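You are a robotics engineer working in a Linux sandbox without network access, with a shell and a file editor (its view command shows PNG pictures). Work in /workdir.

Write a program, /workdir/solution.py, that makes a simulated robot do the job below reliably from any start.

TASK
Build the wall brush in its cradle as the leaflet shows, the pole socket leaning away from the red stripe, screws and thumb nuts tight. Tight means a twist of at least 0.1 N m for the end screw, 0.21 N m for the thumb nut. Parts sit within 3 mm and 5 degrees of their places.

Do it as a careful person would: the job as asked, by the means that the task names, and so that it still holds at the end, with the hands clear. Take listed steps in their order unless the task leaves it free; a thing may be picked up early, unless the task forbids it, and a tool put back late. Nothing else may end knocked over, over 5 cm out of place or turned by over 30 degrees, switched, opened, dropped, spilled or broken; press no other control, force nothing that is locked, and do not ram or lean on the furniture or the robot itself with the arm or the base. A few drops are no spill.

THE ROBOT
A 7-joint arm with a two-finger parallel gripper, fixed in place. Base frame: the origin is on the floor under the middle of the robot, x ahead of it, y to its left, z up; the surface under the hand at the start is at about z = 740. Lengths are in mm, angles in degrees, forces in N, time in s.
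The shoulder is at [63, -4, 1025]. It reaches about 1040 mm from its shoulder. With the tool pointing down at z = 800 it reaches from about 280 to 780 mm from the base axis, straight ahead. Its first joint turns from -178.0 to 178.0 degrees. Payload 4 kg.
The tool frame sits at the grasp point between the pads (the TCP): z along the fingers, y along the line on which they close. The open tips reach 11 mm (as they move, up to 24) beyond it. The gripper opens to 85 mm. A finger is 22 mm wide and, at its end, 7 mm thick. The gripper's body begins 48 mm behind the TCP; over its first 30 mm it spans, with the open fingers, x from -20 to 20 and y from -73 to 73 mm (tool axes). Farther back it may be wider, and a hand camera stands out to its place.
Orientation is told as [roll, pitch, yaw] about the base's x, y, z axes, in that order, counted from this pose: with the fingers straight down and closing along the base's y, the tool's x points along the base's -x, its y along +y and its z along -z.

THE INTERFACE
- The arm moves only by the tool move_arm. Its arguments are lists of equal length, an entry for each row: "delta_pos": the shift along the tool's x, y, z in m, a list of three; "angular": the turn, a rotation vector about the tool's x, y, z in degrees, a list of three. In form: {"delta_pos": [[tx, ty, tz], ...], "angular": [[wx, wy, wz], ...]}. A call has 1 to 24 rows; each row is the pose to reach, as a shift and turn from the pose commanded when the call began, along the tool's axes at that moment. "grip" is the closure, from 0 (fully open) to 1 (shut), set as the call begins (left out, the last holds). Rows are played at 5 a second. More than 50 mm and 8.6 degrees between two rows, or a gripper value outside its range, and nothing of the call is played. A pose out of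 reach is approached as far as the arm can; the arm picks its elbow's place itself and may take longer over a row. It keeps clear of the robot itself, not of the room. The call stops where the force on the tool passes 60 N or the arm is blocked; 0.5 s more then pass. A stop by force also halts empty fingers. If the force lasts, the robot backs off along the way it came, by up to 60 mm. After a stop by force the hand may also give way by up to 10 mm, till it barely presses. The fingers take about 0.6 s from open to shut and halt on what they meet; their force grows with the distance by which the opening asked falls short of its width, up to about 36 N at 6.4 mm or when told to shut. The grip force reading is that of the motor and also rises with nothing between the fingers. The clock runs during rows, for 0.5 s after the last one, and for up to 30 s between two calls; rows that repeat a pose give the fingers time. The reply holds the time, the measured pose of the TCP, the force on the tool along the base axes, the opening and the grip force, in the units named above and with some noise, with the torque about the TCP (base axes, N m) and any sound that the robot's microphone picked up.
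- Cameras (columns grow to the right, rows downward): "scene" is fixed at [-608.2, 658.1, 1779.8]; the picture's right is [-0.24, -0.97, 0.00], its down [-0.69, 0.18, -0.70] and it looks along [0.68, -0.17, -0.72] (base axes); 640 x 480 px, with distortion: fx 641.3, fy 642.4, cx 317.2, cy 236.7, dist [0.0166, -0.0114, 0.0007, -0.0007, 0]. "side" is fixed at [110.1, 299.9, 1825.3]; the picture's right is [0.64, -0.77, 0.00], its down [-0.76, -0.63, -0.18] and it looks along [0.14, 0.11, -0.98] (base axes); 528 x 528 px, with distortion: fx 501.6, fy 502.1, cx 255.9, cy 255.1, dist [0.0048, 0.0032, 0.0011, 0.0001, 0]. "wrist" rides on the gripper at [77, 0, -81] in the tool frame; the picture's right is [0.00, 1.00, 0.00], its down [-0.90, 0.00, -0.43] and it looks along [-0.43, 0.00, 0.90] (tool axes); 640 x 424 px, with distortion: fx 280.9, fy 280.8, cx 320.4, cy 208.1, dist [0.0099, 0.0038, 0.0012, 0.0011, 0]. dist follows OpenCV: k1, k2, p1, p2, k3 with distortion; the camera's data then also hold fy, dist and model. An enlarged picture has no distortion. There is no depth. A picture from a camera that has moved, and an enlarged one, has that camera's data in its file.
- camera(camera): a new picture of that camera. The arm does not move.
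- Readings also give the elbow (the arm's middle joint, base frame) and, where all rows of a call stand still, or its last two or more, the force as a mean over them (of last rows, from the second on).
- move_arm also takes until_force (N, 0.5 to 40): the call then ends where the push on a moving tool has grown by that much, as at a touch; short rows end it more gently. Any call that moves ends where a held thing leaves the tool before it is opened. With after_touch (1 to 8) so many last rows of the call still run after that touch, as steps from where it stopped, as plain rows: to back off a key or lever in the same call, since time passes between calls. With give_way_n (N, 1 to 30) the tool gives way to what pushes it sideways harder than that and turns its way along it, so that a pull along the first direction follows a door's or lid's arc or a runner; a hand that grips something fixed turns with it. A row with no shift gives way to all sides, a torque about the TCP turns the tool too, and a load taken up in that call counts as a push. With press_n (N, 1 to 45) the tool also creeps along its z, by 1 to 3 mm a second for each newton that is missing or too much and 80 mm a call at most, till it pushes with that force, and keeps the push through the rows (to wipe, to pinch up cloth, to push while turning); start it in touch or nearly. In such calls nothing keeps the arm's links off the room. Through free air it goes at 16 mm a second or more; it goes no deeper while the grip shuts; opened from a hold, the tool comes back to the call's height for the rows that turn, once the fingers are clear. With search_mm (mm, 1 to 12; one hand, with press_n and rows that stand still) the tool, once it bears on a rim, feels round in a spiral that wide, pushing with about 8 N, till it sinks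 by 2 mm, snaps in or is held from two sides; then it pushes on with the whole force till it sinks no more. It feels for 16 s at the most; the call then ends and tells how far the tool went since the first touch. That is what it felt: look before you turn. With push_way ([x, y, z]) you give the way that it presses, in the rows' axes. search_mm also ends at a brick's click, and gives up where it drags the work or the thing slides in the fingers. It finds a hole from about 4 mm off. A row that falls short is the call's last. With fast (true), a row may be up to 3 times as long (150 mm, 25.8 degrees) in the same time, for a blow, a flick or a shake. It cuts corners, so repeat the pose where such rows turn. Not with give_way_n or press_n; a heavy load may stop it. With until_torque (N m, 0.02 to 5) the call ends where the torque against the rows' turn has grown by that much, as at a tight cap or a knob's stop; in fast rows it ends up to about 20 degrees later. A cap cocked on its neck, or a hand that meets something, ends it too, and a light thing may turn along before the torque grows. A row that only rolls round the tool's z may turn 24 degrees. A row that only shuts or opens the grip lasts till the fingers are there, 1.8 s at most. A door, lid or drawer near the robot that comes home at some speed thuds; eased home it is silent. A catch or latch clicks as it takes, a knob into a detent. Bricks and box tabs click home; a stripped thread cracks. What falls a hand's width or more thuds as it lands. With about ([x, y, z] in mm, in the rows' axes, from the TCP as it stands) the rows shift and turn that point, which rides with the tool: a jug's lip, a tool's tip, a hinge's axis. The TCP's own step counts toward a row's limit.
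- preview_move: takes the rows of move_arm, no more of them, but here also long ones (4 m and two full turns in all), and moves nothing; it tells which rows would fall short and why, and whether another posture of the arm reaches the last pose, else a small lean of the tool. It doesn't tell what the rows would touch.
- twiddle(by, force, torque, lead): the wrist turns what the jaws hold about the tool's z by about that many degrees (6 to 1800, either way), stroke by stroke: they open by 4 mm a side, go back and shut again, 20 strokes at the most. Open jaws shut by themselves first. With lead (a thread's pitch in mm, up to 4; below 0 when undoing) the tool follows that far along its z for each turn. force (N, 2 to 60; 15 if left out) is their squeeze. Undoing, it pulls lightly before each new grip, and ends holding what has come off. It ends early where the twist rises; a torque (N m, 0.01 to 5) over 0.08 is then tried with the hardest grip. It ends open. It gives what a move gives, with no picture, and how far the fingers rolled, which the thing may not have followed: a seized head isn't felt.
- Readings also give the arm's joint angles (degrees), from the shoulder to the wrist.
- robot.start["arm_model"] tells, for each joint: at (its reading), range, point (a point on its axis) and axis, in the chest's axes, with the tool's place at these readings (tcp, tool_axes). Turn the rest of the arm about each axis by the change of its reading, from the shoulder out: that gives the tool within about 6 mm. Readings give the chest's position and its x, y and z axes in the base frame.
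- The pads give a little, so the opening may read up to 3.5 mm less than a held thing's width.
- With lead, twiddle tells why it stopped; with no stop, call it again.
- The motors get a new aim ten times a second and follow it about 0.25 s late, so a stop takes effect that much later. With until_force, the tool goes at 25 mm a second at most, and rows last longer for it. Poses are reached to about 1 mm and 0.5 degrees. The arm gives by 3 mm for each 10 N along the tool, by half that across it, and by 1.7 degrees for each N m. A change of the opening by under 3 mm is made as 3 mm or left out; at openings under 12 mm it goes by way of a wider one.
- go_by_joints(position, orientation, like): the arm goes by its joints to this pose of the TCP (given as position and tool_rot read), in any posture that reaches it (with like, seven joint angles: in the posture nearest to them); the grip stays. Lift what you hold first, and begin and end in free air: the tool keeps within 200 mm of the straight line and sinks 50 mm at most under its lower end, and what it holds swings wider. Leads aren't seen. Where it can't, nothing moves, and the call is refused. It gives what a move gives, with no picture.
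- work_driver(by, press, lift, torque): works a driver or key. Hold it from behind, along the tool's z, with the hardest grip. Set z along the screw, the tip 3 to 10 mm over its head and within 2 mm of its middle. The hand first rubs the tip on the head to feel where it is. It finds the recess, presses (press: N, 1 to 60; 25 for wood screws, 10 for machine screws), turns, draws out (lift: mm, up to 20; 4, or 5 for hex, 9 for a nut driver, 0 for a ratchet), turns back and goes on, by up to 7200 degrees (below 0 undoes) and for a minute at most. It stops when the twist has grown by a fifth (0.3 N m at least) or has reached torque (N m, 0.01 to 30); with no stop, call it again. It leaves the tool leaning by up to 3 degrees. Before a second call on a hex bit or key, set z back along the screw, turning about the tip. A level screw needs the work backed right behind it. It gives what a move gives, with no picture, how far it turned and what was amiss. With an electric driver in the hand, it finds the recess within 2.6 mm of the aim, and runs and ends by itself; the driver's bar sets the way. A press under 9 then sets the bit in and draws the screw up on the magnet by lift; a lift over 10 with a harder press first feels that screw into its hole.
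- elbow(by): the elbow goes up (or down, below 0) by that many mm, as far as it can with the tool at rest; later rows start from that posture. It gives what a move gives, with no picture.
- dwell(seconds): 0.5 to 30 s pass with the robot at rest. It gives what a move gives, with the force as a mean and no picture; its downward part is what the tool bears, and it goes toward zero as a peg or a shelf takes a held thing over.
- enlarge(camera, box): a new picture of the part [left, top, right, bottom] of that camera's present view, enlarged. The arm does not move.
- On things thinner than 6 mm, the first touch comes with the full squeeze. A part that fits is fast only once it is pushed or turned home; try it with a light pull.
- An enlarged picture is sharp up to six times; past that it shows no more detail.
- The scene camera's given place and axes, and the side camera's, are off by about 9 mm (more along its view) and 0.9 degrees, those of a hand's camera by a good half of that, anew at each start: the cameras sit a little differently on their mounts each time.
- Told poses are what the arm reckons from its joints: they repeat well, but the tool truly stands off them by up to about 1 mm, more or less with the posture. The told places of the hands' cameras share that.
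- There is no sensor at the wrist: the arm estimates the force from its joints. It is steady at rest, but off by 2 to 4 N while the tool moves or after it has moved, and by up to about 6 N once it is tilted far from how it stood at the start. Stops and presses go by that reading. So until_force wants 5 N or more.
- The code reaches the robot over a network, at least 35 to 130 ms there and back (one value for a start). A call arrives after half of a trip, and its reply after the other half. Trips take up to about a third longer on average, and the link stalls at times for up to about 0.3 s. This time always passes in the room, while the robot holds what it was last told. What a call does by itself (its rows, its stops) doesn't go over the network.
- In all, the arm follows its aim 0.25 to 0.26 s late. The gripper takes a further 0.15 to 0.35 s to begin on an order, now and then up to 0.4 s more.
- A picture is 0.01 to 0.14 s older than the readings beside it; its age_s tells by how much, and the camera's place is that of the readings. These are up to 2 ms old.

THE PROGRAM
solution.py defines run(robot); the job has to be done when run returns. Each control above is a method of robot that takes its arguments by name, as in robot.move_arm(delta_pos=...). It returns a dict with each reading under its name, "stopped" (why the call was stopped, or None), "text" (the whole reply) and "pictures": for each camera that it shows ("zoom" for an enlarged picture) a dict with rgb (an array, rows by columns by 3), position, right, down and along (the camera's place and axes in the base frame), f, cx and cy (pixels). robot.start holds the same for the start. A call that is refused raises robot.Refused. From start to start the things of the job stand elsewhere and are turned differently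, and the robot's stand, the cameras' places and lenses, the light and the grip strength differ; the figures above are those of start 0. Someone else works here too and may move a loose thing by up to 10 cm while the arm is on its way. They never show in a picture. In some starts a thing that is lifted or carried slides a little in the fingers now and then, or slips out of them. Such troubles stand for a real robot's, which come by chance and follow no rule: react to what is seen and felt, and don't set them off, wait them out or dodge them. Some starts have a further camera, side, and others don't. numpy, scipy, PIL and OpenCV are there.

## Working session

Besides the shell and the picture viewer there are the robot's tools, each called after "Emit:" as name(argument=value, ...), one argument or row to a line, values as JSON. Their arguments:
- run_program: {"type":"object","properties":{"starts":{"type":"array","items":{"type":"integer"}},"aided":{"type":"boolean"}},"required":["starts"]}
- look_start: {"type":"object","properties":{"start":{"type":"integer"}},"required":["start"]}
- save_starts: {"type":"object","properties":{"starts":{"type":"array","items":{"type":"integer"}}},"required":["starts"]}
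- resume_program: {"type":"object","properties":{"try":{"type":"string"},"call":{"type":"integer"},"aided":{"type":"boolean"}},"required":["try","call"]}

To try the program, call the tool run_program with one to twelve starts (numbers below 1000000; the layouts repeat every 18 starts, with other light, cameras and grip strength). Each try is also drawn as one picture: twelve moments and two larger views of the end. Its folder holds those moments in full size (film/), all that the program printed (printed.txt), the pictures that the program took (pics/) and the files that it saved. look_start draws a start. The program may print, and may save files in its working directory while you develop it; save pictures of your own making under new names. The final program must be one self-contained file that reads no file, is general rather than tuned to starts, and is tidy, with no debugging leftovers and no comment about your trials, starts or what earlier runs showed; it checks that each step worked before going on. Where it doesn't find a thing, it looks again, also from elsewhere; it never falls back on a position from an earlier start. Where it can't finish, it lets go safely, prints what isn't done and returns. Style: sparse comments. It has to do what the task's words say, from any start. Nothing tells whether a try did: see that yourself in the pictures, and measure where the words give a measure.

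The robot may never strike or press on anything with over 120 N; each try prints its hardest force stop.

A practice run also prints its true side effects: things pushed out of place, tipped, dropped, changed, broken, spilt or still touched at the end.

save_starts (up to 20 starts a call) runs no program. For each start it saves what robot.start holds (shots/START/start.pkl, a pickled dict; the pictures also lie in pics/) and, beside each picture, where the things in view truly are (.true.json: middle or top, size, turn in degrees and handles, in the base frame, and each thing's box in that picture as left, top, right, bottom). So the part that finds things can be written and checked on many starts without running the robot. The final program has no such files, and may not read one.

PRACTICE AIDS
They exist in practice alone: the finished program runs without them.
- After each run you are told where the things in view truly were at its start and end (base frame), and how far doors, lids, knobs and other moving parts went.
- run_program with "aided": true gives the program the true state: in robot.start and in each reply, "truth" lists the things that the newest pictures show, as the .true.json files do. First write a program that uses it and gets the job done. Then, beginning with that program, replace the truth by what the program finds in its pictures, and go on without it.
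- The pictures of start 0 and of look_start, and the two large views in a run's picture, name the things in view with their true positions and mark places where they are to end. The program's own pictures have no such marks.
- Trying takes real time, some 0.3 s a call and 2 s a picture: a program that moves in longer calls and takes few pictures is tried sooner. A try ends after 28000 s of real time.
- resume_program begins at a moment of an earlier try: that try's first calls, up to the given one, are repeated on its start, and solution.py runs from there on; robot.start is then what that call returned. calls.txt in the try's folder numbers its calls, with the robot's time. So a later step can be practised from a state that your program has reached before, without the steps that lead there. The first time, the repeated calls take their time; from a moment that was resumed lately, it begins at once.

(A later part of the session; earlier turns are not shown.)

```bash
cd /workdir; cat dev/p9_job.py
```

```text
# ---------------------------------------------------------------- the job

BLOCKS = (WHITE, BLACK, YELLOW, BLACK, WHITE)
SCREW_TWIST, NUT_TWIST = 0.24, 0.32
HEAD_LOOSE, HEAD_TIGHT, SCREW_PITCH, RECESS = 9.0, 3.9, 1.0, 3.4
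NUT_START, NUT_TRAVEL, NUT_PITCH, STROKE = 30.5, 7.5, 1.25, 75.0


class Job(Handler):
    def __init__(self, robot):
        super().__init__(robot)
        self.tight, self.hand_clear = set(), False

    def built(self, shape, x=0):
        """The part that is built in at this place along the cradle, or None."""
        return next((thing for thing in self.things if thing.shape is shape and thing.built
                     and abs(apply(inv(self.cradle.pose), thing.place)[0] - x) < 20), None)

    def remeasure(self, thing, around=None):
        """Fits a built part afresh from where the hand is; True if it is in its place."""
        view = self.view_of(thing.shape, thing.pose) if around is None else self.eye.look(around)
        veils = boxes_of(self.others(thing, self.cradle))
        if self.held:
            veils += placed(self.arm.pose @ self.in_hand, self.held.shape.boxes)
        pose, share = fit(thing.shape, thing.pose, [view], (2, 2, 0.05, 0.02, 0.02, 0.6), (4, 2, 1, 0.6), veils)
        note('remeasure', thing.shape.name, share, untwist(inv(thing.pose) @ pose), err(thing.shape, pose), show=(view, thing.shape, pose))  #dev
        found = share > (0.6 if thing.shape is BACK else 0.4) and np.less(gap(pose, thing.pose), (5, 4)).all()
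        if found:
            thing.pose = pose
        return found

    def confirm(self, check, thing):
        """Makes the check from here, and if it fails, from two other places."""
        for skip in (0, 12):
            if check(thing):
                return True
            self.travel(self.vantage(thing.place, 230, skip))
        return check(thing)

    def build_in(self, pose):
        thing = self.release(pose)
        if not self.confirm(self.remeasure, thing):
            raise Trouble(f'the {thing.shape.name} is not seen in its place')
        thing.built = True

    def lay_frame(self):
        place = self.cradle.pose @ shift(z=LEDGE)
        target = self.take(FRAME, turned(FRAME, place))
        self.travel(self.tool_for(shift(z=26) @ target))
        self.check_hold()
        self.seat(target, 12)
        self.build_in(place)

    def set_block(self, shape, x):
        frame, window = self.built(FRAME), shift(x, 0, FRAME.top - 38)
        target = self.take(shape, turned(shape, frame.pose @ window))
        self.travel(self.tool_for(shift(z=62) @ target))
        self.arm.line(self.tool_for(shift(z=50) @ target))
        self.check_hold()
        self.remeasure(frame, surround(apply(frame.pose, [x, 0, FRAME.top]), 80))
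        target = alike(shape, frame.pose @ window, target)
        self.arm.settle(self.tool_for(shift(z=42) @ target), 0.9)
        if self.arm.line(self.tool_for(shift(z=19) @ target), step=3, until_force=8) and self.feel_in(target, 6) > 24:
            raise Trouble('the bristles missed the window')
        self.seat(target, 17, 8)  # the fingers reach below the cap, so it slides the last bit by itself
        self.build_in(target)

    def lay_back(self):
        place = self.built(FRAME).pose @ shift(z=FRAME.top)
        target = self.take(BACK, turned(BACK, place))
        self.travel(self.tool_for(shift(z=30) @ target))
        self.check_hold()
        self.seat(target, 13)
        self.build_in(place)
        self.travel(self.vantage(place[:3, 3], 280))
        self.remeasure(self.built(BACK))

    def find_head(self, head):
        """Measures where a screw's head stands; False if there is none."""
        view = self.eye.look(surround(head.place, 20))
        veils = placed(self.arm.pose @ self.in_hand, self.held.shape.boxes) if self.held else ()
        pose, mark = snug(HEAD, head.pose, view, (3, 3, 0, 0, 0, 0), veils)
        note('head', mark, untwist(inv(head.pose) @ pose), show=(view, HEAD, pose))  #dev
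        if mark > 0.5:
            head.pose = pose
        return mark > 0.5

    def find_hole(self, hole):
        """Where the hole shows between the fingers that hold a screw over it."""
        view = self.eye.look(surround(hole[:3, 3], 16))
        seen, mark = snug(HOLE, hole, view, (3.5, 3.5, 0, 0, 0, 0), placed(view.tool @ self.in_hand, SCREW.boxes))
        note('hole', mark, untwist(inv(hole) @ seen)[:2], 'ahead', (seen - hole)[:3, 3] @ unit(view.tool[:3, 2] * [1, 1, 0]), show=(view, HOLE, seen))  #dev
        return seen if mark > 0.45 else hole

    def stand_screw(self, x):
        hole = self.built(BACK).pose @ shift(x, 0, BACK.top)
        head = hole @ shift(z=HEAD_LOOSE)
        fell_in = self.count(SCREW) < 2 and self.misses(SCREW, hole) and self.confirm(self.find_head, Thing(HEAD, head))
        if not fell_in:
            screw = self.insert_screw(hole)
            if not self.confirm(self.find_head, Thing(HEAD, head)):
                self.sought = screw
                raise Trouble('the screw does not stand in its hole')
            self.things.remove(screw)
        self.things.append(Thing(HEAD, head, built=True))

    def insert_screw(self, hole):
        arm = self.arm
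        target = self.take(SCREW, turned(SCREW, hole @ shift(z=-4) @ inv(SCREW_AXIS)))
        self.travel(self.tool_for(shift(z=36) @ target))
        self.check_hold()
        for ahead in (0, -1.7, 1.7, -3.2, 3.2, 0):
            arm.line(self.tool_for(shift(z=15) @ target), step=8)
            self.check_hold()
            aim = shift(*ahead * np.cross(UP, arm.pose[:3, 1])) @ self.find_hole(hole)
            place = alike(SCREW, aim @ shift(z=-8) @ inv(SCREW_AXIS), target)
            arm.settle(self.tool_for(shift(z=13) @ place), 0.5, (self.in_hand @ SCREW_AXIS)[:3, 3])
            if self.lower(place) < 1.8:
                break
        else:
            if self.feel_in(place, 4) > 1.8:
                raise Trouble('the screw did not go into its hole')
        return self.release(place)

    def poised(self, point):
        """The tool straight down with the bit's tip at the point and the last joint wound back for a stroke."""
        poses = [tool_pose(point, yaw) @ shift(*-self.in_hand[:3, 3]) for yaw in range(0, 360, 10)]
        return poses[np.abs(self.arm.posture(poses)[0][:, 6] - 130).argmin()]

    def turn_screw(self, head):
        """One stroke, in steps that get short near the end; tells if the bit kept its recess and the twist rose."""
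        arm, tip, start = self.arm, self.in_hand[:3, 3], self.poised(head.place + 3 * UP)
        home = self.built(BACK).place[2] + BACK.top + HEAD_TIGHT
        arm.settle(start, 0.5, tip)
        arm.line(shift(z=-8) @ start, step=1, until_force=5)
        turned, firm, seated = 0.0, 0, False
        while firm == 1 or (firm == 0 and turned < (270 if seated else 90)):
            step = 12.0 if firm else 90.0 if head.place[2] > home + 1.6 else 22.5
            arm.roll(step, 8, about=tip.tolist(), press_n=7)
            turned += step
            seated = abs((arm.pose @ self.in_hand)[2, 3] + RECESS - head.place[2]) < 1.6
            note('step', step, (arm.pose @ self.in_hand)[:3, 3] - head.place, head.place[2] - home, arm.force, arm.reply['moment'][2])  #dev
            head.pose[2, 3] = max(head.place[2] - seated * SCREW_PITCH * step / 360, home)
            firm = firm + 1 if seated and arm.reply['moment'][2] > SCREW_TWIST else 0
        arm.line(shift(z=24) @ arm.pose, step=8)
        arm.roll(-turned, 23)
        arm.raise_elbow()
        return seated, firm > 1

    def drive_screw(self, x):
        back, head = self.built(BACK), self.built(HEAD, x)
        if not self.held:
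            self.take(DRIVER, turned(DRIVER, shift(z=20) @ head.pose))
        self.travel(self.poised(head.place + 32 * UP))
        seated = False
        for _ in range(16):
            if not seated:
                self.gauge_driver(apply(back.pose, [x - 23 * np.sign(x), 0, BACK.top]))
            self.arm.line(self.poised(head.place + 18 * UP))
            self.sight_bit()
            if norm(self.in_hand[:2, 3]) > 8:
                raise Trouble('the screwdriver sits askew in the fingers')
            if not self.find_head(head):
                if not self.confirm(self.find_head, head):
                    head.shape, head.built = SCREW, False
                    raise Trouble('the screw is not in its hole')
                self.travel(self.poised(head.place + 18 * UP))
            seated, tight = self.turn_screw(head)
            if tight:
                return self.tight.add(x)
        raise Trouble('the screw did not come tight')

    def driver_stowed(self):
        return any(thing.shape is DRIVER for thing in self.others())

    def stow_driver(self):
        if self.held:
            self.put_away()
        elif self.loose(DRIVER).shape is not DRIVER:
            self.go_for(self.loose(DRIVER), [])

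    def set_socket(self):
        back = self.built(BACK)
        self.take(SOCKET, [back.pose @ shift(z=BACK.top)])
        self.travel(self.tool_for(back.pose @ shift(z=BACK.top + 42)))
        self.check_hold()
        self.remeasure(back)
        self.seat(back.pose @ shift(z=BACK.top), 25)
        self.build_in(back.pose @ shift(z=BACK.top))

    def stroke_start(self, x, sunk=0.0):
        """The tool's pose on a nut, such that a stroke from there clears the socket's tube."""
        nut, spin = self.built(BACK).pose @ shift(x, 0, NUT_START), 55 if x < 0 else 200
        return shift(z=-sunk) @ min((nut @ pinch(28, 6, spin + side, 0) for side in (0, 180)),
                                    key=lambda pose: abs(self.arm.posture(pose @ turn(z=STROKE / 2))[0][0, 6]))

    def stroke(self, start, squeeze=15, torque=NUT_TWIST, by=STROKE):
        """Turns a nut by one stroke and rolls back; returns how far that draws it down and whether the twist rose."""
        arm = self.arm
        reply = arm.call('twiddle', by=by, force=squeeze, torque=torque, lead=NUT_PITCH)
        arm.asked = arm.opening
        arm.line(start, spin=8)
        return reply['fingers rolled'] / 360 * NUT_PITCH, 'twist' in (reply['stopped'] or '')

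    def find_nut(self, nut):
        """Measures how high a nut sits on its stud; False if it is not there."""
        view = self.view_of(NUT, nut.pose)
        pose, share = fit(NUT, nut.pose, [view], (0.5, 0.5, 5, 0.02, 0.02, 0))
        note('nut', share, untwist(inv(nut.pose) @ pose), err(NUT, pose), show=(view, NUT, pose))  #dev
        if share > 0.3:
            nut.pose = shift(z=pose[2, 3] - nut.place[2]) @ nut.pose
        return share > 0.3

    def confirm_nut(self, nut):
        """Lifts the hand off the nut and returns how far the nut is down."""
        self.arm.line(shift(z=30) @ self.arm.pose, step=8)
        if not self.confirm(self.find_nut, nut):
            nut.built, self.sought = False, nut
            raise Trouble('the thumb nut is not on its stud')
        return self.sunk(nut)

    def sunk(self, nut):
        return self.built(BACK).place[2] + NUT_START - nut.place[2]

    def start_nut(self, x):
        back = self.built(BACK)

        def target():
            return shift(*apply(back.pose, [x, 0, NUT_START])) @ turn(z=heading(self.stroke_start(x) @ self.in_hand))

        self.take(NUT, turned(NUT, back.pose @ shift(x, 0, NUT_START)))
        self.travel(self.tool_for(shift(z=32) @ target()))
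        self.check_hold()
        self.remeasure(back)
        self.seat(target(), 10)
        nut = self.held
        nut.pose, nut.built, self.held, self.arm.load = target(), True, None, None
        self.stroke(self.arm.pose)
        self.confirm_nut(nut)

    def tighten_nut(self, x):
        arm, nut = self.arm, self.built(NUT, x)
        sunk, firm = np.clip(self.sunk(nut), 0, NUT_TRAVEL), 0
        if gap(arm.pose, shift(z=30) @ self.stroke_start(x, sunk))[0] > 8:
            arm.grip(44)
            self.travel(shift(z=30) @ self.stroke_start(x, sunk))
        arm.line(shift(z=22) @ self.stroke_start(x, sunk))
        if arm.line(self.stroke_start(x, sunk), step=4, until_force=9):
            raise Trouble('the fingers met something at the thumb nut')
        for _ in range(44):
            drawn, rose = self.stroke(self.stroke_start(x, sunk), 15 if sunk < NUT_TRAVEL - 0.5 else 45)
            sunk, firm = min(sunk + drawn, NUT_TRAVEL), firm + 1 if rose else 0
            if firm == 2:
                self.stroke(self.stroke_start(x, sunk), 45, NUT_TWIST + 0.15, 30)
                break
        nut.pose = shift(z=self.sunk(nut) - sunk) @ nut.pose
        if self.confirm_nut(nut) < NUT_TRAVEL / 2 or firm < 2:
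            raise Trouble('the thumb nut is not tight on the socket')
        self.tight.add(x)

    def stand_back(self):
        self.travel(self.vantage(self.built(BACK).place, 330))
        self.hand_clear = True

    def steps_left(self):
        """The steps that are not done, in their order, each as its name, its method and the method's arguments."""
        steps = [(self.cradle, 'finding the cradle', self.get_bearings),
                 (self.built(FRAME), 'the frame', self.lay_frame)]
        steps += [(self.built(shape, x), f'the {shape.name} at {x} mm', self.set_block, shape, x)
                  for shape, x in zip(BLOCKS, WINDOWS)]
        steps += [(self.built(BACK), 'the back', self.lay_back)]
        steps += [(self.built(HEAD, x), f'the screw at {x} mm', self.stand_screw, x) for x in SCREW_HOLES]
        steps += [(x in self.tight, f'tightening the screw at {x} mm', self.drive_screw, x) for x in SCREW_HOLES]
        steps += [(self.driver_stowed(), 'putting the screwdriver back', self.stow_driver),
                  (self.built(SOCKET), 'the socket', self.set_socket)]
        for x in STUDS:
            steps += [(self.built(NUT, x), f'the thumb nut at {x} mm', self.start_nut, x),
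                      (x in self.tight, f'tightening the thumb nut at {x} mm', self.tighten_nut, x)]
        steps += [(self.hand_clear, 'taking the hand away', self.stand_back)]
        return [step for done, *step in steps if not done]

    def free_hand(self):
        """Recovers from a step that went wrong; as a last resort it lowers what it holds and lets go."""
        for _ in range(4):
            try:
                return self.recover()
            except Exception as trouble:
                print(f'recovering: {trouble}')
                note('TROUBLE recovering', trouble, '' if isinstance(trouble, Trouble) else traceback.format_exc())  #dev
        if self.held:
            with contextlib.suppress(Trouble):
                self.arm.line(shift(z=self.level - self.arm.pose[2, 3]) @ self.arm.pose, step=5, until_force=8)
                self.release(self.arm.pose @ self.in_hand)

    def build(self):
        tries = collections.Counter()
        while self.steps_left():
            name, method, *arguments = self.steps_left()[0]
            tries[name] += 1
            if tries[name] > 6:
                return
            try:
                method(*arguments)
                stepped(self, name)  #dev
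            except Exception as trouble:
                print(f'{name}: {trouble}')
                note('TROUBLE', name, trouble, '' if isinstance(trouble, Trouble) else traceback.format_exc())  #dev
                self.free_hand()
                stepped(self, 'recovery')  #dev


def run(robot):
    job = Job(robot)
    job.build()
    left = [step[0] for step in job.steps_left()]
    print('Not done: ' + '; '.join(left) if left else 'The brush is built.')
```

```bash
cd /workdir; cat dev/p8_hand.py
```

```text
# ---------------------------------------------------------------- grasps

Grasp = collections.namedtuple('Grasp', 'pose width cost final spare', defaults=[16])


def pinch(width, floor, spin, lean, x=0.0, roll=0.0):
    """The tool's pose in a part's frame, with the lowest corner of the fingers at the height of floor."""
    rise = np.abs(np.sin(np.radians([lean, roll]))) @ [11, width / 2 + 7.5]
    tips = shift(x, 0, floor + rise) @ turn(z=spin) @ turn(x=roll) @ turn(y=lean) @ TOOL_DOWN
    return tips @ shift(z=-fingertip(width))


@functools.lru_cache(None)
def grasps(shape):
    """Ways to hold a part; those that are not final only serve to fetch it nearer."""
    def tilted(lean):
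        return abs(lean) * (1 if lean > 0 else 1.6)

    if isinstance(shape, Fallen):
        return list(righting_pinches(shape))
    if shape in (FRAME, BACK):
        return [Grasp(pinch(50, 1 if roll else 2, spin, lean, x, roll), 50,
                      tilted(lean) + abs(x) / 3 + 4 * abs(roll), not roll)
                for spin in (0, 180) for lean in range(-24, 33, 4) for x in (0, -12, 12, -24, 24, -40, 40)
                for roll in (0, -3, 3, -6, 6, -9, 9) if (shape is FRAME or abs(x) < 30) and not (roll and x % 24)]
    if shape is SOCKET:
        return [Grasp(TUBE @ shift(z=66) @ turn(z=spin) @ turn(y=lean) @ TOOL_DOWN, 30,
                      0.3 * abs(wrap(spin - 90, 180)) + 0.3 * tilted(lean)
                      + 0.5 * slope(TUBE @ turn(z=spin) @ turn(y=lean)), True)
                for spin in range(0, 360, 15) for lean in range(-45, 46, 5)]
    if shape is NUT:
        return [Grasp(pinch(28, 6, spin, lean), 28, tilted(lean), lean == 0)
                for spin in range(0, 360, 15) for lean in (0, 6, 12, 18, 26, 34, -8, -16)]
    if shape is SCREW:
        return [screw_pinch(spin, lean, offset) for spin in range(0, 360, 90) for lean in range(-36, 37, 4)
                for offset in (0, -8.5, 8.5) if offset * lean <= 70]
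    if shape is UPRIGHT:
        return [Grasp(pinch(11, 16, spin, lean), 11, tilted(lean), True)
                for spin in range(0, 360, 15) for lean in range(-14, 29, 7)]
    if shape is DRIVER:
        return [Grasp(shift(z=154) @ turn(z=spin) @ TOOL_DOWN, 28, 0, True) for spin in range(0, 360, 60)]
    return [Grasp(pinch(width, floor, spin, lean), width, tilted(lean) + 4 * (floor - 33),
                  width < 40 and -16 <= lean <= 28)
            for spin, width in ((0, 36), (90, 46), (180, 36), (270, 46))
            for lean in range(-28, 41, 4) for floor in (33, 39.5)]


def screw_pinch(spin, lean, offset):
    """By the head, or else end to end; the more the pads lean, the nearer their low corner takes it."""
    width, along = (26, 13) if spin % 180 else (11, 22.7)
    pose, point = pinch(width, 0.6, spin, lean), apply(SCREW_AXIS, [0, 0, along])
    corner = offset or -np.sign(lean) * max(11 - 3 / max(abs(np.sin(np.radians(lean))), 0.1), 0)
    level = pose[:3, 0] * [1, 1, 0]
    pose = shift(*level * (apply(inv(pose), point)[0] - corner) / (level @ level)) @ pose
    final = spin == 180 and -32 <= lean <= -8 and not offset
    return Grasp(pose, width, abs(lean + 20) if final else abs(lean) + 25 * (width > 11) + 2 * abs(offset), final)


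def righting_pinches(shape):
    """Pinches on a fallen part; with the final ones the hand clears the table after the part is turned up, too."""
    def at(spot, spin, lean, width):
        return shift(*spot) @ turn(z=spin) @ turn(y=lean) @ TOOL_DOWN @ shift(z=6 - fingertip(width))

    def clear(pose, width):
        return apply(pose, finger_points(width))[:, 2].min() > 0.4 and apply(pose, BODY_POINTS)[:, 2].min() > 9

    for spin, lean in itertools.product((90, 270), range(-64, 65, 4)):
        pose = at(shape.spot, spin, lean, shape.width)
        after = slope(shape.righted @ pose @ TOOL_DOWN)
        final = after < 66 and clear(shape.righted @ pose, shape.width)
        if clear(pose, shape.width):
            yield Grasp(pose, shape.width, max(abs(lean), after * final) / 2 + 8 * (lean < 0), final)
    for (spot, spin, width), side, lean in itertools.product(shape.handles, (0, 180), range(-40, 49, 8)):
        if clear(pose := at(spot, spin + side, lean, width), width):
            yield Grasp(pose, width, 20 + abs(lean) / 2, False)


def turned(shape, pose):
    """The poses of a part that are as good as this one."""
    if shape is SCREW:
        return [pose @ SCREW_AXIS @ turn(z=angle) @ inv(SCREW_AXIS) for angle in range(0, 360, 10)]
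    return [pose @ turn(z=angle) for angle in range(0, 360, shape.period or 15)]


def alike(shape, pose, like):
    return min(turned(shape, pose), key=lambda other: gap(other, like)[1])


def drawn_back(shape, tool):
    """The tool's pose with the fingers clear of the part."""
    return tool @ shift(z=-{SOCKET: 58, DRIVER: 66}.get(shape, 42))


# ---------------------------------------------------------------- taking and putting

class Handler(Bench):
    """Takes things up and puts them down."""

    def room(self, poses, opening, boxes):
        """The fingers' clearance, or that of the body of the hand less a margin."""
        return min(self.arm.clearance(poses, finger_points(opening), boxes).min(),
                   self.arm.clearance(poses, BODY_POINTS, boxes).min() - 5)

    def pickings(self, thing, pose, choices):
        """Those grasps that the arm can make on the thing at this pose, each with a cost."""
        arm, boxes = self.arm, placed(shift(z=-3 * (thing.shape is SCREW)), self.obstacles(thing, sunk=10))
        tools = np.array([[pose @ grasp.pose, drawn_back(thing.shape, pose @ grasp.pose)] for grasp in choices])
        slack = arm.slack(tools).reshape(-1, 2).min(1)
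        out = []
        for i in sorted(np.flatnonzero(slack > 2), key=lambda i: choices[i].cost)[:260]:
            approach = [tools[i, 0], tools[i, 0] @ shift(z=-20), tools[i, 1]]
            for spare in (16, 8, 4):
                room = self.room(approach, choices[i].width + spare, boxes)
                if room > 1:
                    cost = choices[i].cost + 3 * max(8 - room, 0) + max(10 - slack[i], 0) + 2 * (16 - spare)
                    out.append((cost, choices[i]._replace(spare=spare)))
                if not 2 - spare / 2 < room <= 1:
                    break
            if len(out) >= 70:
                break
        return out

    def choose(self, pickings, targets, boxes, limit=160):
        """The best grasp and target, as (cost, grasp, target), or None."""
        pairs = [(cost, grasp, target) for cost, grasp in pickings for target in targets]
        if not pairs:
            return None
        tools = np.array([target @ grasp.pose for _, grasp, target in pairs])
        slack = np.minimum(self.arm.slack(tools), self.arm.slack(shift(z=45) @ tools))
        costs = np.array([pair[0] for pair in pairs]) + 0.7 * np.maximum(20 - slack, 0)
        best = None
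        for i in [i for i in np.argsort(costs) if slack[i] > 3][:limit]:
            if best and costs[i] > best[0]:
                break
            _, grasp, target = pairs[i]
            room = self.room([tools[i], shift(z=45) @ tools[i]], round(grasp.width) + 12, boxes)
            cost = costs[i] + 2 * max(14 - room, 0)
            if room > 2 and (not best or cost < best[0]):
                best = cost, grasp, target
        return best

    def free_places(self, thing, shape):
        """Lists of poses in which the thing, as this shape, can be left within easy reach, the best first."""
        if shape is DRIVER:
            hole = self.loose(TOOL_BLOCK).pose @ DRIVER_HOLE
            yield from ([hole], turned(DRIVER, hole))
            return
        points = Plan(self.cradle.pose, (460, 260), 20).points(0).reshape(-1, 3)
        boxes, cloud, small = boxes_of(self.others(thing)), skin(shape.boxes, 12), min(shape.radius, 30)
        room = np.min([distance(points + UP * z, boxes) for z in (5, 45, 90)] + [inset(self.outline, points)], 0)
        cost = (np.maximum(small + 50 - room, 0) * 4 + np.abs(norm((points - self.arm.shoulder)[:, :2]) - 560)
                + 0.25 * norm(points - thing.place))
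        tried = [np.zeros(3)]
        for point in points[[i for i in np.argsort(cost) if room[i] > small + 12]]:
            poses = [shift(*point) @ turn(z=yaw) for yaw in range(0, 360, 20)] * bool(norm(tried - point).min() > 25)
            poses = [pose for pose in poses if distance(apply(pose, cloud), boxes).min() > 12
                     and inset(self.outline, apply(pose, cloud)).min() > 0]
            if poses:
                tried.append(point)
                yield poses

    def plan(self, thing, targets):
        """A grasp, where to go with it, and whether that is a target or first a place on the table; or None."""
        shape, choices = thing.shape, grasps(thing.shape)
        finals = sorted((grasp for grasp in choices if grasp.final), key=lambda grasp: grasp.cost)
        if isinstance(shape, Fallen):
            stands = itertools.islice(self.free_places(thing, shape.following), 5)
            targets = [place @ shape.righted for places in stands for place in places]
            beyond = self.obstacles(thing, sunk=16)
        else:
            targets = [target @ inv(shape.rest) for target in targets]
            beneath = [other for other in self.things if other.built and other.shape is not SOCKET]
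            beyond = self.obstacles(thing, *([] if shape.kind in (SCREW, DRIVER) else beneath))
        direct = self.choose(self.pickings(thing, thing.pose, finals), targets, beyond)
        note('plan', shape.name, direct and (round(direct[0]), direct[1].spare, untwist(direct[1].pose @ TOOL_DOWN)))  #dev
        pickings = [] if shape is DRIVER or (direct and direct[0] < 60) else self.pickings(thing, thing.pose, choices)
        for places in itertools.islice(self.free_places(thing, shape), 0 if not pickings else 4 if direct else 20):
            options = []
            for place in places:
                first = self.choose(pickings, [place], self.obstacles(thing, sunk=16), 12)
                then = first and self.choose(self.pickings(thing, place, finals[:30]), targets, beyond)
                if then and (not direct or then[0] < direct[0] - 20):
                    options.append((first[0] + 2 * then[0], first[1], place))
            if options:
                return min(options, key=lambda option: option[0])[1:] + (False,)
        return direct and (direct[1], direct[2], True)

    def take(self, kind, targets):
        """Grips a loose part so that it can go to one of the targets, and returns that target."""
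        for _ in range(12):
            target = self.go_for(self.loose(kind), targets)
            if self.held:
                return target
        raise Trouble(f'the {kind.name} could not be taken')

    def go_for(self, thing, targets):
        """Takes the thing, or else does what must come first: finds it anew, fetches it nearer or sets it up."""
        shape, planned, self.sought = thing.shape, thing.pose, thing
        plan = self.plan(thing, targets)
        if not plan:
            raise Trouble(f'the {shape.name} cannot be reached')
        grasp, target, direct = plan
        if abs(self.arm.asked - grasp.width - grasp.spare) > 1:
            self.arm.grip(grasp.width + grasp.spare)
        self.travel(drawn_back(shape, planned @ grasp.pose))
        if not self.sight(thing) and not thing.found_again:
            self.search(thing)
        elif np.less(gap(planned, thing.pose), (6, 12)).all():
            self.pick(thing, grasp)
            if shape is UPRIGHT:
                thing.shape, self.in_hand, target = SCREW, self.in_hand @ shape.rest, target @ shape.rest
            self.check_hold(fresh=True)
            if not direct:
                self.set_down(target)
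            elif isinstance(shape, Fallen):
                thing.shape, self.in_hand = shape.following, self.in_hand @ inv(shape.righted)
                self.set_down(target @ inv(shape.righted))
        return target

    def pick(self, thing, grasp):
        arm, goal = self.arm, thing.pose @ grasp.pose
        arm.line(drawn_back(thing.shape, goal) @ shift(z=8))
        if arm.line(goal, step=4, until_force=9):
            raise Trouble(f'the fingers met something at the {thing.shape.name}')
        if gap(arm.pose, goal)[0] > 0.7:
            arm.settle(goal, 0.5)
        arm.grip(0)
        note('pick', thing.shape.name, arm.opening, arm.reply['gripper_force'], arm.force, untwist(inv(goal) @ arm.pose))  #dev
        if not -min(4.5, grasp.width / 5) < arm.opening - grasp.width < (4 if thing.shape.kind is DRIVER else 2):
            arm.grip(grasp.width + grasp.spare)
            raise Trouble(f'the fingers did not close on the {thing.shape.name}')
        askew = untwist(inv(goal) @ arm.pose) * [1, 0, 1, 0, 1, 0]
        self.held, self.in_hand, arm.load = thing, inv(grasp.pose @ twist(askew)), arm.opening
        rise = 82 if thing.shape is DRIVER else 44 if thing.place[2] > self.level + 5 else 14
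        arm.line(arm.within_reach(shift(z=rise) @ arm.pose), step=6)

    def tool_for(self, pose):
        return pose @ inv(self.in_hand)

    def check_hold(self, fresh=False):
        """Measures how the part sits in the fingers."""
        shape = self.held.shape
        if shape is not DRIVER and not isinstance(shape, Fallen):
            pose, mark = self.held_screw() if shape is SCREW else self.held_face(fresh)
            if mark < (0.18 if shape is SCREW else 0.3):
                raise Trouble(f'the {shape.name} is not seen in the fingers')
            self.in_hand = pose

    def held_face(self, fresh):
        """A fresh hold may be off to the side; later the part may have slid down or been pushed askew."""
        shape = self.held.shape
        view = self.view_of(shape, self.arm.pose @ self.in_hand, 8)
        spread = (1.5, 1.5, 0.5, 0.5, 0.5, 1) if fresh else (0.15, 0.15, 3, 0.3, 0.3, 1)
        pose, share = best_of(fit(shape, self.in_hand @ shift(z=-slid), [view], spread, held=True)
                              for slid in ([0] if fresh else [0, 4, 8]))
        loose, better = fit(shape, self.in_hand, [view], (5, 5, 5, 8, 8, 8), (9, 7, 4, 2, 1, 0.6), held=True)
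        note('hold', shape.name, share, untwist(inv(self.in_hand) @ pose), better, untwist(inv(self.in_hand) @ loose), err(shape, self.arm.pose @ pose), show=(view, shape, view.tool @ pose))  #dev
        return (loose, better) if better > share + 0.2 else (pose, share)

    def held_screw(self):
        view = self.eye.look(surround((self.arm.pose @ self.in_hand)[:3, 3], 25))
        pose, mark = snug(SCREW, view.tool @ self.in_hand, view, (1.5, 1.2, 0.5, 0, 1.5, 5))
        note('outline', mark, untwist(inv(view.tool @ self.in_hand) @ pose), err(SCREW, pose), show=(view, SCREW, pose))  #dev
        return inv(view.tool) @ pose, mark

    def gauge_driver(self, spot):
        """Touches a flat spot with the bit to learn how far it reaches."""
        arm = self.arm
        touching = shift(*spot - (arm.pose @ self.in_hand)[:3, 3]) @ arm.pose
        arm.line(shift(z=32) @ touching)
        if not arm.line(shift(z=-14) @ touching, step=1.5, until_force=7):
            raise Trouble('the bit touched nothing')
        self.in_hand = self.in_hand @ shift(z=spot[2] - (arm.pose @ self.in_hand)[2, 3])
        arm.line(shift(z=24) @ arm.pose)
        self.sight_bit()

    def find_bit(self):
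        view = self.eye.look(surround((self.arm.pose @ self.in_hand)[:3, 3], 20))
        bit, mark = snug(BIT, view.tool @ self.in_hand, view, (2.5, 2.5, 0, 0, 0, 12))
        note('bit', mark, untwist(inv(view.tool @ self.in_hand) @ bit), 'tip', (inv(view.tool) @ bit)[:3, 3], err(DRIVER, bit), show=(view, BIT, bit))  #dev
        if mark > 0.32:
            x, y = (inv(view.tool @ self.in_hand) @ bit)[:2, 3]
            lean = np.degrees(np.array([y, -x]) / norm(self.in_hand[:3, 3]))
            self.in_hand = self.in_hand @ shift(x, y) @ turn(*lean)
        return mark > 0.32

    def sight_bit(self):
        """Measures how the screwdriver leans in the fingers; where the bit has swung away, the handle tells how far."""
        if not self.find_bit():
            view = self.eye.look(apply(self.arm.pose @ self.in_hand, lathe((0, 90), (110, 70))))
            solids = [apply(self.in_hand, solid) for solid in DRIVER.solids + [lathe((9, 6), (85, 6))]]
            held = Shape('held screwdriver', 'red', 0, circle(160), solids=solids)
            pose, mark = snug(held, view.tool, view, (0, 0, 0, 0.5, 12, 0))
            note('handle', mark, untwist(inv(view.tool) @ pose), err(DRIVER, pose @ self.in_hand), show=(view, held, pose))  #dev
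            if mark > 0.4:
                self.in_hand = inv(view.tool) @ pose @ self.in_hand
                self.find_bit()

    def lower(self, target, force=8.0):
        """Sinks the part straight onto the target till it bears; returns how far it stays above."""
        arm, goal = self.arm, self.tool_for(target)
        height = arm.pose[2, 3] - goal[2, 3]
        steps = np.r_[np.arange(height - 3, 3, -3), np.arange(min(3, height - 0.5), -4, -0.8)]
        arm.play([shift(z=z) @ goal for z in steps], until_force=force)
        note('lower', self.held.shape.name, str(arm.reply['stopped'])[:30], arm.force, untwist(inv(target) @ arm.pose @ self.in_hand))  #dev
        return arm.pose[2, 3] - goal[2, 3]

    def feel_in(self, target, reach, press=10.0):
        """Feels round for the opening with the part bearing on its rim; returns how far it stays above."""
        arm = self.arm
        arm.play([arm.pose], rest=1, press_n=press, search_mm=reach, push_way=(-arm.pose[2, :3]).tolist())
        note('feel', arm.reply['text'].replace('\n', ' | ')[:60], arm.reply['stopped'], arm.reply['text'][-300:].replace('\n', ' | '), arm.force, untwist(inv(target) @ arm.pose @ self.in_hand))  #dev
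        return arm.pose[2, 3] - self.tool_for(target)[2, 3]

    def seat(self, target, height, within=1.8):
        """Brings the part home from this height above its place."""
        for reach in (3, 5):
            self.arm.settle(self.tool_for(shift(z=height) @ target))
            if self.lower(target) < within or self.feel_in(target, reach) < within:
                return
            self.arm.line(self.tool_for(shift(z=height + 6) @ target), step=8)
            self.check_hold()
        raise Trouble(f'the {self.held.shape.name} did not go home')

    def release(self, pose):
        arm, thing = self.arm, self.held
        thing.pose, thing.found_again, self.held, self.sought = pose, False, None, None
        arm.grip(arm.opening + 12)
        arm.line(arm.within_reach(drawn_back(thing.shape, arm.pose)), step=10)
        return thing

    def set_down(self, place):
        """Puts the screwdriver into its block, or a part on the bare table."""
        if self.held.shape is DRIVER:
            return self.sheathe(place)
        self.travel(self.arm.within_reach(self.tool_for(shift(z=22) @ place)))
        with contextlib.suppress(Trouble):
            self.check_hold()
        self.arm.line(self.tool_for(shift(z=9) @ place))
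        self.lower(place)
        return self.release(place)

    def sheathe(self, place):
        block = self.loose(TOOL_BLOCK)
        self.travel(self.tool_for(shift(z=96) @ place))
        spin = heading(inv(block.pose) @ place)
        if not self.sight(block):
            self.search(block)
            raise Trouble('the tool block has moved')
        self.gauge_driver(apply(block.pose, [20, 0, TOOL_BLOCK.top]))
        place = block.pose @ DRIVER_HOLE @ turn(z=spin)
        self.seat(place, 70, 6)
        driver = self.release(place)
        if not self.sight(driver):
            self.sought = driver
            raise Trouble('the screwdriver does not stand in its block')
        return driver

    def put_away(self):
        thing = self.held
        picking = [(0, Grasp(inv(self.in_hand), self.arm.opening, 0, False))]
        for places in self.free_places(thing, thing.shape):
            choice = self.choose(picking, places, self.obstacles(thing, sunk=16))
            if choice:
                return self.set_down(choice[2])
        raise Trouble(f'there is no room to put the {thing.shape.name} down')

    def recover(self):
        """Frees the hand after a step that went wrong, and looks again at the part that it was after."""
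        arm, thing, self.sought = self.arm, self.held or self.sought, None
        if self.held and arm.load is None:
            self.held, thing.pose = None, shift(*(arm.pose @ self.in_hand)[:2, 3], self.level)
            arm.grip(40)
        else:
            arm.line(arm.within_reach(shift(z=45) @ arm.pose if self.held else arm.pose @ shift(z=-45)), step=8)
        if arm.bumped and self.cradle:
            arm.bumped = False
            self.chart_anew('the way is barred')
        if self.held:
            self.put_away()
        elif thing in self.things and not thing.built:
            self.search(thing)
```

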